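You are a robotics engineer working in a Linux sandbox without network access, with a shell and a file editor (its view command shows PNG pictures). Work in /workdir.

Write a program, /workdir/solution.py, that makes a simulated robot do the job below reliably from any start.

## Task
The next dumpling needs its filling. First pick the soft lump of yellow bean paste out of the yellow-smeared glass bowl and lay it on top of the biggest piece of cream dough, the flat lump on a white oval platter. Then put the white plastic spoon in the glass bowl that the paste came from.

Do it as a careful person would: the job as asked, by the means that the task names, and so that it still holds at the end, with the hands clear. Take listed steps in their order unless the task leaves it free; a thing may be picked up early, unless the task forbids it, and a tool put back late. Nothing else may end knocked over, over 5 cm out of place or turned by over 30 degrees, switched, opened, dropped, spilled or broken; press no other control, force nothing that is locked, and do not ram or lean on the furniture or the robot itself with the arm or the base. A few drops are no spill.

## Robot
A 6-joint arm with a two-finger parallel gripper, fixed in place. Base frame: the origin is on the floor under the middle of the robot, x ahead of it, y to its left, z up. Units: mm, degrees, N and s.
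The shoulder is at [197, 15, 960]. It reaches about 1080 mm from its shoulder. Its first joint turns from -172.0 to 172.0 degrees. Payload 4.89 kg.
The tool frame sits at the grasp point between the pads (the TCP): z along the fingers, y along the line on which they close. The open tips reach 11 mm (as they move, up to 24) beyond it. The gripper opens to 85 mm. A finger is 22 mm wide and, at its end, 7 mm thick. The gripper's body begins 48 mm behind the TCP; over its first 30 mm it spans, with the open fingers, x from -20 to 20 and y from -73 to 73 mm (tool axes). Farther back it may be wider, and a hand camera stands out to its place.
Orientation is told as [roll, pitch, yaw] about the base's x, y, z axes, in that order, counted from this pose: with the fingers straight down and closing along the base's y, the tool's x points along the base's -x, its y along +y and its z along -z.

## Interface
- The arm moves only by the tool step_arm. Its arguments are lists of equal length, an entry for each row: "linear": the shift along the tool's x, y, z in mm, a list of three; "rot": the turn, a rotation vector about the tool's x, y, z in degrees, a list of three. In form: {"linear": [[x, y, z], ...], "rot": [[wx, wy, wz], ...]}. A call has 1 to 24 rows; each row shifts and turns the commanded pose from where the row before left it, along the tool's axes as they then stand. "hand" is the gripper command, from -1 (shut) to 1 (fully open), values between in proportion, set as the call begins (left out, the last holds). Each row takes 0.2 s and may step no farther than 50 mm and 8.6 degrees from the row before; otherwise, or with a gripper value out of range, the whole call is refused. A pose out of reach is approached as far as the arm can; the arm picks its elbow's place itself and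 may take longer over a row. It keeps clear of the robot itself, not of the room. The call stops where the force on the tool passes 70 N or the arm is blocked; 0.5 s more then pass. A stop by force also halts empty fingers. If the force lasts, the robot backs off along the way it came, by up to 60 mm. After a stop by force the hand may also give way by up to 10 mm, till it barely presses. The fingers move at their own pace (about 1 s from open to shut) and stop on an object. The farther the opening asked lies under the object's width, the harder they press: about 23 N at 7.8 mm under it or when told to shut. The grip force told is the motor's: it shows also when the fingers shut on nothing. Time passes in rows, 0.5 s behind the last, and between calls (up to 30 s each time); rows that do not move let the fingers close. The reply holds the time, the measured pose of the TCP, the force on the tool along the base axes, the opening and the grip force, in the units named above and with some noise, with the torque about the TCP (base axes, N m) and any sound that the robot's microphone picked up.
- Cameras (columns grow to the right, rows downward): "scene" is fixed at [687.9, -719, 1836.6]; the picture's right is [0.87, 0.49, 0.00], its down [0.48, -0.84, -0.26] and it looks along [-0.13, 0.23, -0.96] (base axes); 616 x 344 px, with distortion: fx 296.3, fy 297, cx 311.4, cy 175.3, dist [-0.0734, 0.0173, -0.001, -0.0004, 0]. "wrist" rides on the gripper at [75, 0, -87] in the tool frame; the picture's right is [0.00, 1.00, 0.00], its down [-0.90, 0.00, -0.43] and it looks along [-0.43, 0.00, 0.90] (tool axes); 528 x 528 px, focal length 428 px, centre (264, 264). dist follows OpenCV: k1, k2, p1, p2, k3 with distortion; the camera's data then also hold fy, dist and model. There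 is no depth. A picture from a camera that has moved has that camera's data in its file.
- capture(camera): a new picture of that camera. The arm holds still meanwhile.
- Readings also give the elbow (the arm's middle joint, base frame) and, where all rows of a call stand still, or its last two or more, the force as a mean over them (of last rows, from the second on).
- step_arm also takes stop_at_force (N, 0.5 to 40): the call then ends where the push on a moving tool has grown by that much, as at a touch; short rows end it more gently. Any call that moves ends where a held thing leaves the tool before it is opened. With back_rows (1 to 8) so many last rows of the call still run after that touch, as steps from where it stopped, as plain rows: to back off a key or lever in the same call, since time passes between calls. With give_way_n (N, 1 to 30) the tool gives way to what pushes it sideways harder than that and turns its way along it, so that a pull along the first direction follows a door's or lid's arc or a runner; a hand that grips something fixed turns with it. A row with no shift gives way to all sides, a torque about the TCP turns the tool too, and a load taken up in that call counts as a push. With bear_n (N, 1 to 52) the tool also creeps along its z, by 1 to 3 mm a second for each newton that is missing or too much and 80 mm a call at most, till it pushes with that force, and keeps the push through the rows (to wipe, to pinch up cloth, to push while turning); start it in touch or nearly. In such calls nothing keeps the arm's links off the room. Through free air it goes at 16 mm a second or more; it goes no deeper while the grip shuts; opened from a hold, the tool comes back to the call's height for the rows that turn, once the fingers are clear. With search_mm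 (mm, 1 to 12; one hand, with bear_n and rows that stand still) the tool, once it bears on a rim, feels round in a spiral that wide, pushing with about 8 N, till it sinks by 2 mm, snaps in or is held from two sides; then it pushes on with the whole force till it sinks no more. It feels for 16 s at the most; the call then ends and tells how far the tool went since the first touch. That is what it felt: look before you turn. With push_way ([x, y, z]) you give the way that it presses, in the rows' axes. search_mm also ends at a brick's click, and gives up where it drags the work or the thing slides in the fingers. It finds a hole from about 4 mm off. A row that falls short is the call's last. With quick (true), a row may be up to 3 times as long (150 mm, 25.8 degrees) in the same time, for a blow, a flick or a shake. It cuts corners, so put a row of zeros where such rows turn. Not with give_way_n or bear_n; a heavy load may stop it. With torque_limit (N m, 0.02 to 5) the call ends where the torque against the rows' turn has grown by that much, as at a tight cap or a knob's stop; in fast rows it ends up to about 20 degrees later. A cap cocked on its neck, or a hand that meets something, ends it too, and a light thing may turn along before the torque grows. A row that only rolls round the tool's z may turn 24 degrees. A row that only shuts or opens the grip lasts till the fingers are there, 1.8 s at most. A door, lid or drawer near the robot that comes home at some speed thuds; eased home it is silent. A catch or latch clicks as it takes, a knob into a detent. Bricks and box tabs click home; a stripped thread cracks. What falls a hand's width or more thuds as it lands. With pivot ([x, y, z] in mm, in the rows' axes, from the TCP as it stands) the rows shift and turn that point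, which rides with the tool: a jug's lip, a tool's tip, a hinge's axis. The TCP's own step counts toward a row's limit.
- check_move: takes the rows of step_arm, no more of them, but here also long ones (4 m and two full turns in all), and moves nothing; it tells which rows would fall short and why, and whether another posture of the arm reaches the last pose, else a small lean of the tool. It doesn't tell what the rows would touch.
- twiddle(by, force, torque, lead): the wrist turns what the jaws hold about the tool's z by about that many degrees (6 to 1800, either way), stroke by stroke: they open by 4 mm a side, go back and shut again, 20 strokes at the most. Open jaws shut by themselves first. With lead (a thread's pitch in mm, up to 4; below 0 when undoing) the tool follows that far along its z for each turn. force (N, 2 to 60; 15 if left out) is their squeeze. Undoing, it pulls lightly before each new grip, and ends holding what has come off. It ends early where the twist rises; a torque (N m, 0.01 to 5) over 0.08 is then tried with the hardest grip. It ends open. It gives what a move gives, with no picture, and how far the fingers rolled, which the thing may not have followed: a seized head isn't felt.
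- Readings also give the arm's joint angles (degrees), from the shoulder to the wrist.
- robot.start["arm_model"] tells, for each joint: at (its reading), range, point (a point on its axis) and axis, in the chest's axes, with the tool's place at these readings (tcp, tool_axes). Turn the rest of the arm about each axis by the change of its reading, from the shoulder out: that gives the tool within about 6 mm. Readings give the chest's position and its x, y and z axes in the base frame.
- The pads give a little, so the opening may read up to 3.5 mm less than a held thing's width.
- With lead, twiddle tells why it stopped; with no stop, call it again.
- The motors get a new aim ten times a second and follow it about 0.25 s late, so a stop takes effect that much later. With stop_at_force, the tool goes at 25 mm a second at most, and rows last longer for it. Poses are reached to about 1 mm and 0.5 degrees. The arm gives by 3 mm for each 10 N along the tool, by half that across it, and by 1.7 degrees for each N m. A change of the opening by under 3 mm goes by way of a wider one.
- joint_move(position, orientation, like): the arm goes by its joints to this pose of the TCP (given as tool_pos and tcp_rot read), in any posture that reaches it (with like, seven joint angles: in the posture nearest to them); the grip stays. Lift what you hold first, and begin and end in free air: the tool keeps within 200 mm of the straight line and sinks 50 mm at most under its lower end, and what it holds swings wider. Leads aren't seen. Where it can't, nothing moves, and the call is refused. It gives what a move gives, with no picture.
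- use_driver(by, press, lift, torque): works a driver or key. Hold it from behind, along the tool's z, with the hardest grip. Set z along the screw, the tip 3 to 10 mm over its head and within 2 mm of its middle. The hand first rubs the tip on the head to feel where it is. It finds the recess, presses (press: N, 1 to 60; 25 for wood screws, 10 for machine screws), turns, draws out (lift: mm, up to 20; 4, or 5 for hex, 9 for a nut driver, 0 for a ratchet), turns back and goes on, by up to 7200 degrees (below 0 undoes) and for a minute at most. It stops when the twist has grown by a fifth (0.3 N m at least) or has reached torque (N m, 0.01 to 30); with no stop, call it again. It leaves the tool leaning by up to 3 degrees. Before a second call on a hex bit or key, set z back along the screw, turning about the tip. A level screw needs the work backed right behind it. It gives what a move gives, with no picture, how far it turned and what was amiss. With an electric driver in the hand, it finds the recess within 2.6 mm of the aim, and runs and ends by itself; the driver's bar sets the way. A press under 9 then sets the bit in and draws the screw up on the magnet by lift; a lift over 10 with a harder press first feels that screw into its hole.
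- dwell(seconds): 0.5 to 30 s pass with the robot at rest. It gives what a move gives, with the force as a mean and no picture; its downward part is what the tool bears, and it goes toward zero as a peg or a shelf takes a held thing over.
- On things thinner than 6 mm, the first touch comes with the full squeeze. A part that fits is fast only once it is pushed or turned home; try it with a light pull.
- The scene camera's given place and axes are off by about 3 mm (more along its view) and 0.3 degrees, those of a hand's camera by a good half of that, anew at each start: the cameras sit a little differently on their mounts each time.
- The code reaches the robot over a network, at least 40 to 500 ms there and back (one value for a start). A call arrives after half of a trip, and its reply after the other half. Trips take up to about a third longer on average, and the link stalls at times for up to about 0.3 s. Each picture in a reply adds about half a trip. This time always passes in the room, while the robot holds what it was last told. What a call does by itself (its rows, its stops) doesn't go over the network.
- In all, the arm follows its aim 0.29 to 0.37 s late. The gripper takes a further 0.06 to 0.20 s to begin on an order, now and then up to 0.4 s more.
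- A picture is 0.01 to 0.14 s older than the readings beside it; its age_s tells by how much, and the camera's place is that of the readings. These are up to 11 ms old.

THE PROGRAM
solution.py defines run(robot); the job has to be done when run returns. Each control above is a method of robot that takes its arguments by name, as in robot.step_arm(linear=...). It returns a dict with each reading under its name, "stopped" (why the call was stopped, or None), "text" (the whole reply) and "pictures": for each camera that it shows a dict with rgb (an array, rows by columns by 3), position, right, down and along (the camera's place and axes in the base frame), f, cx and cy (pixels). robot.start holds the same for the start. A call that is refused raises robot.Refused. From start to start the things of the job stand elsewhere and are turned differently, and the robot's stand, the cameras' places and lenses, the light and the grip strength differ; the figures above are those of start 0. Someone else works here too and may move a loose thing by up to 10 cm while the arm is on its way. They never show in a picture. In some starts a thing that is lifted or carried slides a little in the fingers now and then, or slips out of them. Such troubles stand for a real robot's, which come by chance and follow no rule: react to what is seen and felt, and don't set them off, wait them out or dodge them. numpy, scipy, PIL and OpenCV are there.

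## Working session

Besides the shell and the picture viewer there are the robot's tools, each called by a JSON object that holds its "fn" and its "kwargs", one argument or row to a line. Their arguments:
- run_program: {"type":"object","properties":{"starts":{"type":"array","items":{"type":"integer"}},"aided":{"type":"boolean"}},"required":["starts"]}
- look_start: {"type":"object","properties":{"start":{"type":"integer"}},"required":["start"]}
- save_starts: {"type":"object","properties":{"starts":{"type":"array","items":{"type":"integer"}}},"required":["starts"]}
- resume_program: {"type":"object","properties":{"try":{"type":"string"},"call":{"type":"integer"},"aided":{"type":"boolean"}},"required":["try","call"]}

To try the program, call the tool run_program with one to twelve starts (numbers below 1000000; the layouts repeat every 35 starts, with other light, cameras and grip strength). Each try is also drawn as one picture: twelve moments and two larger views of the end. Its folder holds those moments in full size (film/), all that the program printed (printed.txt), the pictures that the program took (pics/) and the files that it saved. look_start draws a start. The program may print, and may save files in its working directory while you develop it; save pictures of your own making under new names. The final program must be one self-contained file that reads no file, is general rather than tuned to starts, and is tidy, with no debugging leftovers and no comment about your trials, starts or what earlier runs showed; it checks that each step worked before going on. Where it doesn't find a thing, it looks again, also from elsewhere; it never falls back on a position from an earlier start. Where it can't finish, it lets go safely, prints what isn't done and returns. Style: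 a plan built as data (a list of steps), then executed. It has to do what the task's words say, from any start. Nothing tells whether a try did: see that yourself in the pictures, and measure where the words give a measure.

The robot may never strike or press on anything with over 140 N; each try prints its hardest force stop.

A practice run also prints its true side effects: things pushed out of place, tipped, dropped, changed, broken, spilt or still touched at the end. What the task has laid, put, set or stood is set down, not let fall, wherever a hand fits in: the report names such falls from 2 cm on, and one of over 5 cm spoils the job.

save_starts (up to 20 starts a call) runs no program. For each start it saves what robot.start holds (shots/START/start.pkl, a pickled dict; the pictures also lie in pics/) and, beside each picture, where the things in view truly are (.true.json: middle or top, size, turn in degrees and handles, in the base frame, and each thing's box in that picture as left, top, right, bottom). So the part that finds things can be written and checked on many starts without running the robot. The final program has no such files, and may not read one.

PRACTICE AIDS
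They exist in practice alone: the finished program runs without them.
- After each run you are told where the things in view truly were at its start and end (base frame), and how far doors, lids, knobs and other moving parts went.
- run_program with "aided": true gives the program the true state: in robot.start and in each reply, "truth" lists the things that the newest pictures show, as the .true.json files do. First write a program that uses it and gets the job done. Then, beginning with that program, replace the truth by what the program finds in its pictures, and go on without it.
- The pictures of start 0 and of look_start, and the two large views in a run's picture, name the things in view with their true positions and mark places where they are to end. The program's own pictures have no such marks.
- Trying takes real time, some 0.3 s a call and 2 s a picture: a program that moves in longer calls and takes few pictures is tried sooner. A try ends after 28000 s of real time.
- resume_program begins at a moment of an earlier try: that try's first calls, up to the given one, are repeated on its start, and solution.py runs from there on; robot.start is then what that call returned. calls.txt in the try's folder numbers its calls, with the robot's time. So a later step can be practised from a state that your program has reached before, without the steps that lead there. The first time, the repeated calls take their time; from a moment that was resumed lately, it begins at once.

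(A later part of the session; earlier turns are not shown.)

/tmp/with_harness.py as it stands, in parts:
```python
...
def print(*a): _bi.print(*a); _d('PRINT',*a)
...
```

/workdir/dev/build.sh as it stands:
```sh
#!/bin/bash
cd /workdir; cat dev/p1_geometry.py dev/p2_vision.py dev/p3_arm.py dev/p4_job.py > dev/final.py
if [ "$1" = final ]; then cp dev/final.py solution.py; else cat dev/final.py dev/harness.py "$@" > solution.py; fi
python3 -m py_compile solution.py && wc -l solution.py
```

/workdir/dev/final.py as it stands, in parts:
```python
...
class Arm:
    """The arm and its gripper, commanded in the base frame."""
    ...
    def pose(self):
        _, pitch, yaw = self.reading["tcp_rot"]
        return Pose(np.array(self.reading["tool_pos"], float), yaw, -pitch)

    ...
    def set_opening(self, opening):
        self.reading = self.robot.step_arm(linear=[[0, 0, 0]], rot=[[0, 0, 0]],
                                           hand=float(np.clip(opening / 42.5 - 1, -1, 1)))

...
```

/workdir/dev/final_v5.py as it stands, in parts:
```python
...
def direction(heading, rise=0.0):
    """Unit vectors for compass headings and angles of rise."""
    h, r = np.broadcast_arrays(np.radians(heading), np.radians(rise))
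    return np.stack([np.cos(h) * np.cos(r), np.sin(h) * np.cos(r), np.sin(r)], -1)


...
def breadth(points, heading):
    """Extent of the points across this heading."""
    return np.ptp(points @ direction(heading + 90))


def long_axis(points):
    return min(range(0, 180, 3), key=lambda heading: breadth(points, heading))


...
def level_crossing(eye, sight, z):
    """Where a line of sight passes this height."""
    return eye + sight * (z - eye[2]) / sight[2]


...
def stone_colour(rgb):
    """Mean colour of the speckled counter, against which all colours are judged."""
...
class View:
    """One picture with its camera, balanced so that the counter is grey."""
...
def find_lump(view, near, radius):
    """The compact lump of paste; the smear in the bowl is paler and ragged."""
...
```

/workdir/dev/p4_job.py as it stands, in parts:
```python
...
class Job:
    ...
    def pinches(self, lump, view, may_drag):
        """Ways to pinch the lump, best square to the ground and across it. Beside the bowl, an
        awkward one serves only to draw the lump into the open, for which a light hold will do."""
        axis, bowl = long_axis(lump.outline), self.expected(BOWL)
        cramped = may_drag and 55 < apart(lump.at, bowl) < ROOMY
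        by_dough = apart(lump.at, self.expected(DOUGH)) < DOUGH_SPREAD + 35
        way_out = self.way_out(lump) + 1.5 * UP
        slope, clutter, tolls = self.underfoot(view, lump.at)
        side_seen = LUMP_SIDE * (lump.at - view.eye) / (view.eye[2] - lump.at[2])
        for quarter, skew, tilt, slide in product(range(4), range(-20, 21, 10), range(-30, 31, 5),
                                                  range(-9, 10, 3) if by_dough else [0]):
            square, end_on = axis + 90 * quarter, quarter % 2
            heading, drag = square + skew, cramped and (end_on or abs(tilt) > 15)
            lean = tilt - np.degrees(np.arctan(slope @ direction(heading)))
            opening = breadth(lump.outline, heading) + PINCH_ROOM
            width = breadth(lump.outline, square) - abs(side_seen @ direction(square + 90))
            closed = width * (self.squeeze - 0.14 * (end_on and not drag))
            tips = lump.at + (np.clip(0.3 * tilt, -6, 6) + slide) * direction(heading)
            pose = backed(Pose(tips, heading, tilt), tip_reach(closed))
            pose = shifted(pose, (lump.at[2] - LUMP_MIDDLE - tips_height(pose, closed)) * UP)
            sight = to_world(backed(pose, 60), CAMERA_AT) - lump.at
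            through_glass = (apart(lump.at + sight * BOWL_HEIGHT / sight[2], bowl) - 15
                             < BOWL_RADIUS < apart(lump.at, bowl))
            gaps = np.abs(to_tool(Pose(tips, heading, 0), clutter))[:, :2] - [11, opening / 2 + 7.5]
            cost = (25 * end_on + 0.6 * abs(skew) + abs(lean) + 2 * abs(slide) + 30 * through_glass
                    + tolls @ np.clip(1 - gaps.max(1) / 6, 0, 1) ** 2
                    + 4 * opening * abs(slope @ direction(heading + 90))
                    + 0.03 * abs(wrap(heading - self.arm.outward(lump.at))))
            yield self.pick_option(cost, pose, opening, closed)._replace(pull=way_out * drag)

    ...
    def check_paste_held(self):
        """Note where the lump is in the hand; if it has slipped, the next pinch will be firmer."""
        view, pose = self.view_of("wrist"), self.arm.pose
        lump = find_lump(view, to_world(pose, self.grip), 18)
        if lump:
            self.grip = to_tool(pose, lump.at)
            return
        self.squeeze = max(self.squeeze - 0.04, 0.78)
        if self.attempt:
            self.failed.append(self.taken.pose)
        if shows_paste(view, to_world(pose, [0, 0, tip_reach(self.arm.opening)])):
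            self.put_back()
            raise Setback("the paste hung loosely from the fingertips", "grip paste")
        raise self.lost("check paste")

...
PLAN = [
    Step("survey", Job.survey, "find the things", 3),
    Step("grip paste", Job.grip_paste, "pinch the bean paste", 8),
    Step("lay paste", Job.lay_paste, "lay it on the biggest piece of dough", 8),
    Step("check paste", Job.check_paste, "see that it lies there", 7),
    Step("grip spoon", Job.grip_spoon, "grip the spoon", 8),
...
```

View /tmp/a.png

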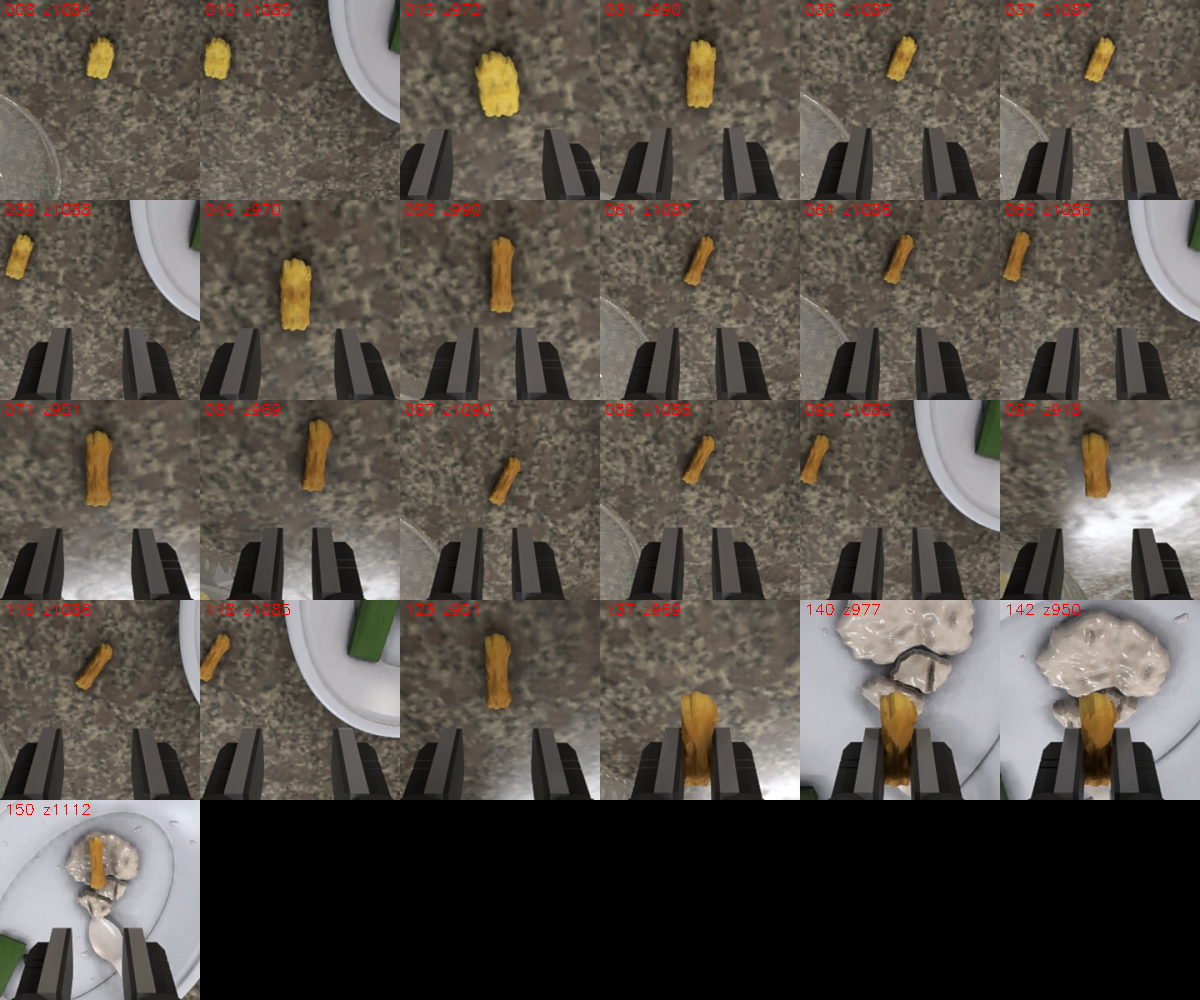

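```bash
cd /workdir; cat > /tmp/t69.py <<'E'
import sys,glob,json,numpy as np
from PIL import Image
sys.path.insert(0,'/workdir/dev')
import final_v5 as S
def load(p):
    j=json.load(open(p.replace('.png','.json'))); j['rgb']=np.array(Image.open(p).convert('RGB')); return j
def meas(run,name):
    P=sorted(glob.glob(f'/workdir/runs/{run}/pics/*wrist.png'))
    st=S.stone_colour(load(P[1])['rgb']); p=P[name] if isinstance(name,int) else [q for q in P if name+'_wrist' in q][0]
    j=load(p); v=S.View(j,st)
    near=S.level_crossing(v.eye,v.axes@[0,-0.1,1],805.5); l=S.find_lump(v,near,60)
    ax=S.long_axis(l.outline); al=np.abs((l.outline-l.at)@S.direction(ax))
    return [round(S.breadth(l.outline[al<r],ax),1) for r in (99,13,11,9,7)]+[round(S.breadth(l.outline,ax+90),1)]
D=[meas(r.split('/')[-1],3) for r in sorted(glob.glob('/workdir/runs/09[56]_*'))]
D=np.array(D); print(D.mean(0).round(2),(D[:,:5]-D[:,:1]).min(0).round(1),D.std(0).round(2))
for n in ('037','064','089'): print(n,meas('096_start200',n))
print(meas('089_start181','029'))
E
python3 /tmp/t69.py
```

```text
[21.27 21.27 21.27 21.27 21.27 36.04] [ 0.   0.   0.   0.  -0.1] [0.23 0.23 0.23 0.23 0.22 0.44]
037 [np.float64(16.9), np.float64(16.9), np.float64(16.9), np.float64(16.9), np.float64(16.9), np.float64(40.9)]
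064 [np.float64(14.2), np.float64(13.6), np.float64(13.4), np.float64(13.2), np.float64(13.2), np.float64(45.0)]
089 [np.float64(14.2), np.float64(13.3), np.float64(13.2), np.float64(13.1), np.float64(13.1), np.float64(44.7)]
[np.float64(16.6), np.float64(16.6), np.float64(16.6), np.float64(16.6), np.float64(16.6), np.float64(38.8)]
```

```bash
cd /workdir; python3 - <<'E'
p='dev/p4_job.py'
s=open(p).read()
old='''            width = breadth(lump.outline, square) - abs(side_seen @ direction(square + 90))
'''
new='''            between_pads = lump.outline[np.abs((lump.outline - lump.at) @ direction(square)) < 10]
            width = breadth(between_pads, square) - abs(side_seen @ direction(square + 90))
'''
assert old in s; s=s.replace(old,new)
old='''        """Note where the lump is in the hand; if it has slipped, the next pinch will be firmer."""
'''
new='''        """Note where the lump is in the hand; if it keeps slipping, pinches become firmer."""
'''
assert old in s; s=s.replace(old,new)
old='''        self.squeeze = max(self.squeeze - 0.04, 0.78)
        if self.attempt:
            self.failed.append(self.taken.pose)
'''
new='''        if self.attempt:
            self.squeeze = max(self.squeeze - 0.04, 0.78)
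        if self.attempt > 1:
            self.failed.append(self.taken.pose)
'''
assert old in s; s=s.replace(old,new)
open(p,'w').write(s)
E
cat > dev/crush.py <<'E'

# practice only: the first pinch overshoots
del PLAN[4:]
_cs0=Arm.close_softly; _did=[]
def close_softly(self,width,opening):
    if not _did:
        deep=[14.5,13.0,11.5][int(abs(sum(self.robot.start['tool_pos']))*10)%3]; _did.append(1)
        _cs0(self,width,deep); self.set_opening(opening); print('crush',deep); return
    _cs0(self,width,opening); print('pinch %.1f -> %.1f (%.1f) tilt %.0f'%(width,opening,self.opening,self.pose.tilt))
Arm.close_softly=close_softly
E
dev/build.sh dev/crush.py
```

```text
1294 solution.py
```

{"fn": "run_program", "kwargs": {
  "starts": [200,181,0,3,9,13,21,28],
  "aided": true
}}

```text
start 200: the program ran to its end; ended at 138 s after 84 calls; force stops 0; side effects: none; picture: runs/097_start200/film.png
truly, at the start (base frame, mm): bean paste lump middle [741.0, -560.0, 805.0]; dough lump middle [748.0, -277.0, 810.0]; plastic spoon middle [859.0, -298.0, 823.0], turned -174.0 degrees; glass paste bowl middle [726.0, -695.0, 832.0], turned 82.0 degrees
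truly, at the end (base frame, mm): bean paste lump middle [752.0, -273.0, 821.0]; dough lump middle [748.0, -277.0, 810.0]; plastic spoon middle [859.0, -298.0, 823.0], turned -174.0 degrees; glass paste bowl middle [726.0, -695.0, 832.0], turned 82.0 degrees; dough piece middle [776.0, -280.0, 811.0]; dough piece middle [784.0, -298.0, 811.0]; oval platter middle [793.0, -323.0, 818.0], turned -150.0 degrees; untied leaf parcel middle [842.0, -380.0, 810.0]; untied leaf parcel middle [810.0, -410.0, 811.0]; rice bowl middle [1049.0, -452.0, 826.0], turned -135.0 degrees; tied leaf parcel middle [1089.0, -185.0, 810.0]; tied leaf parcel middle [1099.0, -218.0, 813.0]; leaf tie middle [1119.0, -260.0, 817.0]; glass oil bowl middle [992.0, -579.0, 832.0], turned -135.0 degrees
truly, parts that move: top island drawer unit drawer slides from 0 (shut) to 475 (open) mm: 0 at the start, 0 to 0 on the way, 0 at the end
crush 14.5
lay paste: the bean paste is not in the hand
check paste: the paste does not lie on the dough
pinch 14.5 -> 11.9 (12.4) tilt -0
lay paste: the bean paste is not in the hand
check paste: the paste does not lie on the dough
pinch 20.4 -> 15.9 (16.7) tilt 0
Done: the paste lies on the dough and the spoon in the paste bowl.

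start 181: the program ran to its end; ended at 112 s after 59 calls; force stops 0; side effects: none; picture: runs/097_start181/film.png
truly, at the start (base frame, mm): bean paste lump middle [671.0, -560.0, 805.0]; dough lump middle [677.0, -277.0, 810.0]; plastic spoon middle [788.0, -298.0, 823.0], turned -174.0 degrees; glass paste bowl middle [541.0, -689.0, 832.0], turned -142.0 degrees; leaf shred middle [512.0, -459.0, 801.0]; leaf shred middle [518.0, -468.0, 801.0]; dough piece middle [706.0, -280.0, 811.0]; dough piece middle [713.0, -298.0, 811.0]; oval platter middle [723.0, -323.0, 818.0], turned -150.0 degrees; untied leaf parcel middle [739.0, -410.0, 811.0]; untied leaf parcel middle [771.0, -380.0, 810.0]
truly, at the end (base frame, mm): bean paste lump middle [675.0, -274.0, 821.0]; dough lump middle [677.0, -277.0, 810.0]; plastic spoon middle [788.0, -298.0, 823.0], turned -174.0 degrees; glass paste bowl middle [541.0, -689.0, 832.0], turned -142.0 degrees; dough piece middle [706.0, -280.0, 811.0]; dough piece middle [713.0, -298.0, 811.0]; oval platter middle [723.0, -323.0, 818.0], turned -150.0 degrees; untied leaf parcel middle [771.0, -380.0, 810.0]; untied leaf parcel middle [739.0, -410.0, 811.0]; leaf shred middle [518.0, -468.0, 801.0]; rice bowl middle [978.0, -452.0, 826.0], turned -135.0 degrees; tied leaf parcel middle [1018.0, -185.0, 810.0]; tied leaf parcel middle [1029.0, -218.0, 813.0]; leaf tie middle [1048.0, -260.0, 817.0]; glass oil bowl middle [921.0, -579.0, 832.0], turned -135.0 degrees
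truly, parts that move: top island drawer unit drawer slides from 0 (shut) to 475 (open) mm: 0 at the start, 0 to 0 on the way, 0 at the end
crush 14.5
lay paste: the bean paste is not in the hand
check paste: the paste does not lie on the dough
pinch 17.9 -> 15.7 (15.7) tilt -0
Done: the paste lies on the dough and the spoon in the paste bowl.

start 0: the program ran to its end; ended at 114 s after 63 calls; force stops 0; side effects: none; picture: runs/097_start0/film.png
truly, at the start (base frame, mm): bean paste lump middle [671.0, -560.0, 805.0]; dough lump middle [677.0, -277.0, 810.0]; plastic spoon middle [788.0, -298.0, 823.0], turned -174.0 degrees; glass paste bowl middle [624.0, -753.0, 832.0], turned -28.0 degrees; leaf shred middle [512.0, -459.0, 801.0]; leaf shred middle [518.0, -468.0, 801.0]
truly, at the end (base frame, mm): bean paste lump middle [675.0, -275.0, 821.0]; dough lump middle [677.0, -277.0, 810.0]; plastic spoon middle [788.0, -298.0, 823.0], turned -174.0 degrees; glass paste bowl middle [624.0, -753.0, 832.0], turned -28.0 degrees; dough piece middle [706.0, -280.0, 811.0]; dough piece middle [713.0, -298.0, 811.0]; oval platter middle [723.0, -323.0, 818.0], turned -151.0 degrees; untied leaf parcel middle [771.0, -380.0, 810.0]; untied leaf parcel middle [739.0, -410.0, 811.0]; rice bowl middle [978.0, -452.0, 826.0], turned -135.0 degrees; tied leaf parcel middle [1018.0, -186.0, 810.0]; tied leaf parcel middle [1029.0, -218.0, 813.0]; leaf tie middle [1048.0, -260.0, 817.0]; glass oil bowl middle [921.0, -579.0, 832.0], turned -135.0 degrees
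truly, parts that move: top island drawer unit drawer slides from 0 (shut) to 475 (open) mm: 0 at the start, 0 to 0 on the way, 0 at the end
crush 11.5
lay paste: the bean paste is not in the hand
check paste: the paste does not lie on the dough
pinch 15.4 -> 13.0 (12.8) tilt 0
Done: the paste lies on the dough and the spoon in the paste bowl.

start 3: the program ran to its end; ended at 100 s after 61 calls; force stops 0; side effects: none; picture: runs/097_start3/film.png
truly, at the start (base frame, mm): bean paste lump middle [706.0, -524.0, 805.0]; dough lump middle [712.0, -242.0, 810.0]; plastic spoon middle [824.0, -263.0, 823.0], turned -174.0 degrees; glass paste bowl middle [678.0, -727.0, 832.0], turned -45.0 degrees
truly, at the end (base frame, mm): bean paste lump middle [710.0, -243.0, 822.0]; dough lump middle [712.0, -242.0, 810.0]; plastic spoon middle [824.0, -263.0, 823.0], turned -174.0 degrees; glass paste bowl middle [678.0, -727.0, 832.0], turned -45.0 degrees; dough piece middle [741.0, -245.0, 811.0]; dough piece middle [749.0, -263.0, 811.0]; oval platter middle [758.0, -288.0, 818.0], turned -150.0 degrees; untied leaf parcel middle [806.0, -345.0, 810.0]; untied leaf parcel middle [775.0, -374.0, 811.0]; rice bowl middle [1013.0, -417.0, 826.0], turned -135.0 degrees; tied leaf parcel middle [1054.0, -150.0, 810.0]; tied leaf parcel middle [1064.0, -182.0, 813.0]; leaf tie middle [1083.0, -225.0, 817.0]; glass oil bowl middle [956.0, -544.0, 832.0], turned -135.0 degrees
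truly, parts that move: top island drawer unit drawer slides from 0 (shut) to 475 (open) mm: 0 at the start, 0 to 0 on the way, 0 at the end; second island drawer unit drawer slides from 0 (shut) to 475 (open) mm: 0 at the start, 0 to 0 on the way, 0 at the end; third island drawer unit drawer slides from 0 (shut) to 475 (open) mm: 0 at the start, 0 to 0 on the way, 0 at the end
crush 13.0
lay paste: the bean paste is not in the hand
check paste: the paste does not lie on the dough
pinch 15.9 -> 14.1 (14.1) tilt 0
Done: the paste lies on the dough and the spoon in the paste bowl.

start 9: the program ran to its end; ended at 245 s after 199 calls; force stops 0; side effects: paste is still touched; picture: runs/097_start9/film.png
truly, at the start (base frame, mm): bean paste lump middle [741.0, -560.0, 805.0]; dough lump middle [748.0, -277.0, 810.0]; plastic spoon middle [859.0, -298.0, 823.0], turned -174.0 degrees; glass paste bowl middle [658.0, -753.0, 832.0], turned -56.0 degrees; leaf shred middle [582.0, -459.0, 801.0]
truly, at the end (base frame, mm): bean paste lump middle [889.0, -425.0, 949.0]; dough lump middle [748.0, -277.0, 810.0]; plastic spoon middle [859.0, -298.0, 823.0], turned -174.0 degrees; glass paste bowl middle [658.0, -753.0, 832.0], turned -56.0 degrees; untied leaf parcel middle [842.0, -380.0, 810.0]; untied leaf parcel middle [810.0, -410.0, 811.0]; oval platter middle [793.0, -323.0, 818.0], turned -151.0 degrees; rice bowl middle [1049.0, -452.0, 826.0], turned -135.0 degrees; glass oil bowl middle [992.0, -579.0, 832.0], turned -135.0 degrees; dough piece middle [784.0, -298.0, 811.0]; dough piece middle [776.0, -280.0, 811.0]; leaf shred middle [1049.0, -546.0, 801.0]; banana leaf middle [1044.0, -712.0, 801.0]; banana leaf middle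 [1063.0, -726.0, 808.0]; leaf strip middle [1228.0, -486.0, 801.0]; oval platter middle [1177.0, -228.0, 818.0], turned -113.0 degrees
truly, parts that move: top island drawer unit drawer slides from 0 (shut) to 475 (open) mm: 0 at the start, 0 to 0 on the way, 0 at the end
crush 11.5
lay paste: the bean paste is not in the hand
check paste: the paste does not lie on the dough
pinch 15.5 -> 13.1 (13.7) tilt -0
lay paste: the bean paste is not in the hand
check paste: the bean paste is not to be seen
check paste: the bean paste is not to be seen
check paste: the bean paste is not to be seen
check paste: the bean paste is not to be seen
check paste: the bean paste is not to be seen
check paste: the bean paste is not to be seen
Not done: see that it lies there

start 13: the program ran to its end; ended at 106 s after 61 calls; force stops 0; side effects: none; picture: runs/097_start13/film.png
truly, at the start (base frame, mm): bean paste lump middle [706.0, -524.0, 805.0]; dough lump middle [712.0, -242.0, 810.0]; plastic spoon middle [824.0, -263.0, 823.0], turned -174.0 degrees; glass paste bowl middle [532.0, -643.0, 832.0], turned 143.0 degrees; leaf shred middle [547.0, -424.0, 801.0]; leaf shred middle [553.0, -433.0, 801.0]
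truly, at the end (base frame, mm): bean paste lump middle [712.0, -237.0, 821.0]; dough lump middle [712.0, -242.0, 810.0]; plastic spoon middle [824.0, -263.0, 823.0], turned -174.0 degrees; glass paste bowl middle [532.0, -643.0, 832.0], turned 143.0 degrees; dough piece middle [741.0, -245.0, 811.0]; dough piece middle [749.0, -263.0, 811.0]; oval platter middle [758.0, -288.0, 818.0], turned -150.0 degrees; untied leaf parcel middle [775.0, -374.0, 811.0]; rice bowl middle [1013.0, -417.0, 826.0], turned -135.0 degrees; tied leaf parcel middle [1054.0, -150.0, 810.0]; tied leaf parcel middle [1064.0, -182.0, 813.0]; leaf tie middle [1083.0, -225.0, 817.0]; glass oil bowl middle [956.0, -544.0, 832.0], turned -135.0 degrees
truly, parts that move: top island drawer unit drawer slides from 0 (shut) to 475 (open) mm: 0 at the start, 0 to 0 on the way, 0 at the end; second island drawer unit drawer slides from 0 (shut) to 475 (open) mm: 0 at the start, 0 to 0 on the way, 0 at the end; third island drawer unit drawer slides from 0 (shut) to 475 (open) mm: 0 at the start, 0 to 0 on the way, 0 at the end
crush 13.0
lay paste: the bean paste is not in the hand
check paste: the paste does not lie on the dough
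pinch 16.6 -> 14.4 (14.8) tilt -0
Done: the paste lies on the dough and the spoon in the paste bowl.

start 21: the program ran to its end; ended at 109 s after 63 calls; force stops 0; side effects: none; picture: runs/097_start21/film.png
truly, at the start (base frame, mm): bean paste lump middle [741.0, -489.0, 805.0]; dough lump middle [748.0, -207.0, 810.0]; plastic spoon middle [859.0, -228.0, 823.0], turned -174.0 degrees; glass paste bowl middle [693.0, -711.0, 832.0], turned -86.0 degrees; dough piece middle [776.0, -209.0, 811.0]; dough piece middle [784.0, -228.0, 811.0]; oval platter middle [793.0, -252.0, 818.0], turned -151.0 degrees
truly, at the end (base frame, mm): bean paste lump middle [746.0, -203.0, 821.0]; dough lump middle [748.0, -207.0, 810.0]; plastic spoon middle [859.0, -228.0, 823.0], turned -174.0 degrees; glass paste bowl middle [693.0, -711.0, 832.0], turned -86.0 degrees; dough piece middle [776.0, -209.0, 811.0]; dough piece middle [784.0, -228.0, 811.0]; oval platter middle [793.0, -252.0, 818.0], turned -151.0 degrees; untied leaf parcel middle [842.0, -310.0, 810.0]; untied leaf parcel middle [810.0, -339.0, 811.0]; rice bowl middle [1049.0, -381.0, 826.0], turned -135.0 degrees; tied leaf parcel middle [1089.0, -115.0, 810.0]; tied leaf parcel middle [1099.0, -147.0, 813.0]; leaf tie middle [1119.0, -190.0, 817.0]; glass oil bowl middle [992.0, -509.0, 832.0], turned -135.0 degrees
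truly, parts that move: top island drawer unit drawer slides from 0 (shut) to 475 (open) mm: 0 at the start, 0 to 0 on the way, 0 at the end
crush 11.5
lay paste: the bean paste is not in the hand
check paste: the paste does not lie on the dough
pinch 15.2 -> 12.7 (12.2) tilt 0
Done: the paste lies on the dough and the spoon in the paste bowl.

start 28: the program ran to its end; ended at 142 s after 88 calls; force stops 0; side effects: none; picture: runs/097_start28/film.png
truly, at the start (base frame, mm): bean paste lump middle [635.0, -524.0, 805.0]; dough lump middle [642.0, -242.0, 810.0]; plastic spoon middle [753.0, -263.0, 823.0], turned -174.0 degrees; glass paste bowl middle [628.0, -691.0, 832.0], turned 178.0 degrees; dough piece middle [670.0, -245.0, 811.0]; dough piece middle [678.0, -263.0, 811.0]; oval platter middle [687.0, -288.0, 818.0], turned -150.0 degrees
truly, at the end (base frame, mm): bean paste lump middle [642.0, -238.0, 820.0]; dough lump middle [642.0, -242.0, 810.0]; plastic spoon middle [753.0, -263.0, 823.0], turned -174.0 degrees; glass paste bowl middle [628.0, -691.0, 832.0], turned 178.0 degrees; dough piece middle [670.0, -245.0, 811.0]; dough piece middle [678.0, -263.0, 811.0]; oval platter middle [687.0, -288.0, 818.0], turned -150.0 degrees; untied leaf parcel middle [736.0, -345.0, 810.0]; untied leaf parcel middle [704.0, -375.0, 811.0]; rice bowl middle [943.0, -417.0, 826.0], turned -135.0 degrees; glass oil bowl middle [886.0, -544.0, 832.0], turned -135.0 degrees
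truly, parts that move: top island drawer unit drawer slides from 0 (shut) to 475 (open) mm: 0 at the start, 0 to 0 on the way, 0 at the end
crush 11.5
lay paste: the bean paste is not in the hand
check paste: the paste does not lie on the dough
pinch 15.2 -> 10.7 (10.4) tilt -0
lay paste: the bean paste is not in the hand
check paste: the paste does not lie on the dough
pinch 21.6 -> 17.5 (17.9) tilt -0
Done: the paste lies on the dough and the spoon in the paste bowl.
```

```bash
cd /workdir; ls; ls dev; ls runs | tail -30; cat dev/build.sh; ls runs/097_start9 runs/097_start9/pics
```

```text
__pycache__
dev
pics
runs
shots
solution.py
start0
tab.py
aided.py
base.py
build.sh
cling.py
crush.py
data.py
drop.py
ev_scene.py
ev_wrist.py
exp_head.py
final.py
final_v1.py
final_v2.py
final_v3.py
final_v4.py
final_v5.py
geo.py
harness.py
hazard.py
mislay.py
mont.py
p1_geometry.py
p2_vision.py
p3_arm.py
p4_job.bak
p4_job.py
pasteonly.py
pics.py
quiet.py
show.py
spoondrop.py
stats.py
stick.py
watch.py
095_start189
095_start190
095_start191
095_start192
095_start193
095_start194
095_start195
095_start196
095_start197
095_start198
096_start199
096_start200
096_start201
096_start202
096_start203
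096_start204
096_start205
096_start206
096_start207
096_start208
096_start209
096_start210
097_start0
097_start13
097_start181
097_start200
097_start21
097_start28
097_start3
097_start9
#!/bin/bash
cd /workdir; cat dev/p1_geometry.py dev/p2_vision.py dev/p3_arm.py dev/p4_job.py > dev/final.py
if [ "$1" = final ]; then cp dev/final.py solution.py; else cat dev/final.py dev/harness.py "$@" > solution.py; fi
python3 -m py_compile solution.py && wc -l solution.py
runs/097_start9:
calls.txt
debug.txt
film
film.png
log.pkl
pics
printed.txt
solution.py

runs/097_start9/pics:
000_scene.json
000_scene.png
000_wrist.json
000_wrist.png
002_wrist.json
002_wrist.png
005_wrist.json
005_wrist.png
008_wrist.json
008_wrist.png
010_wrist.json
010_wrist.png
015_wrist.json
015_wrist.png
038_wrist.json
038_wrist.png
042_wrist.json
042_wrist.png
044_wrist.json
044_wrist.png
047_wrist.json
047_wrist.png
052_wrist.json
052_wrist.png
064_wrist.json
064_wrist.png
067_wrist.json
067_wrist.png
069_wrist.json
069_wrist.png
073_wrist.json
073_wrist.png
075_wrist.json
075_wrist.png
077_wrist.json
077_wrist.png
079_wrist.json
079_wrist.png
080_scene.json
080_scene.png
082_wrist.json
082_wrist.png
083_scene.json
083_scene.png
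085_wrist.json
085_wrist.png
086_scene.json
086_scene.png
089_wrist.json
089_wrist.png
090_scene.json
090_scene.png
092_wrist.json
092_wrist.png
093_scene.json
093_scene.png
095_wrist.json
095_wrist.png
096_scene.json
096_scene.png
098_wrist.json
098_wrist.png
099_scene.json
099_scene.png
101_wrist.json
101_wrist.png
103_wrist.json
103_wrist.png
104_scene.json
104_scene.png
106_wrist.json
106_wrist.png
107_scene.json
107_scene.png
109_wrist.json
109_wrist.png
110_scene.json
110_scene.png
112_wrist.json
112_wrist.png
113_scene.json
113_scene.png
115_wrist.json
115_wrist.png
116_scene.json
116_scene.png
118_wrist.json
118_wrist.png
119_scene.json
119_scene.png
121_wrist.json
121_wrist.png
122_scene.json
122_scene.png
124_wrist.json
124_wrist.png
126_wrist.json
126_wrist.png
127_scene.json
127_scene.png
129_wrist.json
129_wrist.png
130_scene.json
130_scene.png
132_wrist.json
132_wrist.png
133_scene.json
133_scene.png
135_wrist.json
135_wrist.png
136_scene.json
136_scene.png
138_wrist.json
138_wrist.png
139_scene.json
139_scene.png
141_wrist.json
141_wrist.png
142_scene.json
142_scene.png
144_wrist.json
144_wrist.png
145_scene.json
145_scene.png
147_wrist.json
147_wrist.png
149_wrist.json
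149_wrist.png
150_scene.json
150_scene.png
152_wrist.json
152_wrist.png
153_scene.json
153_scene.png
155_wrist.json
155_wrist.png
156_scene.json
156_scene.png
158_wrist.json
158_wrist.png
159_scene.json
159_scene.png
161_wrist.json
161_wrist.png
162_scene.json
162_scene.png
164_wrist.json
164_wrist.png
165_scene.json
165_scene.png
167_wrist.json
167_wrist.png
168_scene.json
168_scene.png
170_wrist.json
170_wrist.png
172_wrist.json
172_wrist.png
173_scene.json
173_scene.png
175_wrist.json
175_wrist.png
176_scene.json
176_scene.png
178_wrist.json
178_wrist.png
179_scene.json
179_scene.png
181_wrist.json
181_wrist.png
182_scene.json
182_scene.png
184_wrist.json
184_wrist.png
185_scene.json
185_scene.png
187_wrist.json
187_wrist.png
188_scene.json
188_scene.png
190_wrist.json
190_wrist.png
191_scene.json
191_scene.png
193_wrist.json
193_wrist.png
195_wrist.json
195_wrist.png
196_scene.json
196_scene.png
198_wrist.json
198_wrist.png
199_scene.json
199_scene.png
201_wrist.json
201_wrist.png
202_scene.json
202_scene.png
204_wrist.json
204_wrist.png
205_scene.json
205_scene.png
207_wrist.json
207_wrist.png
208_scene.json
208_scene.png
210_wrist.json
210_wrist.png
211_scene.json
211_scene.png
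213_wrist.json
213_wrist.png
214_scene.json
214_scene.png
```

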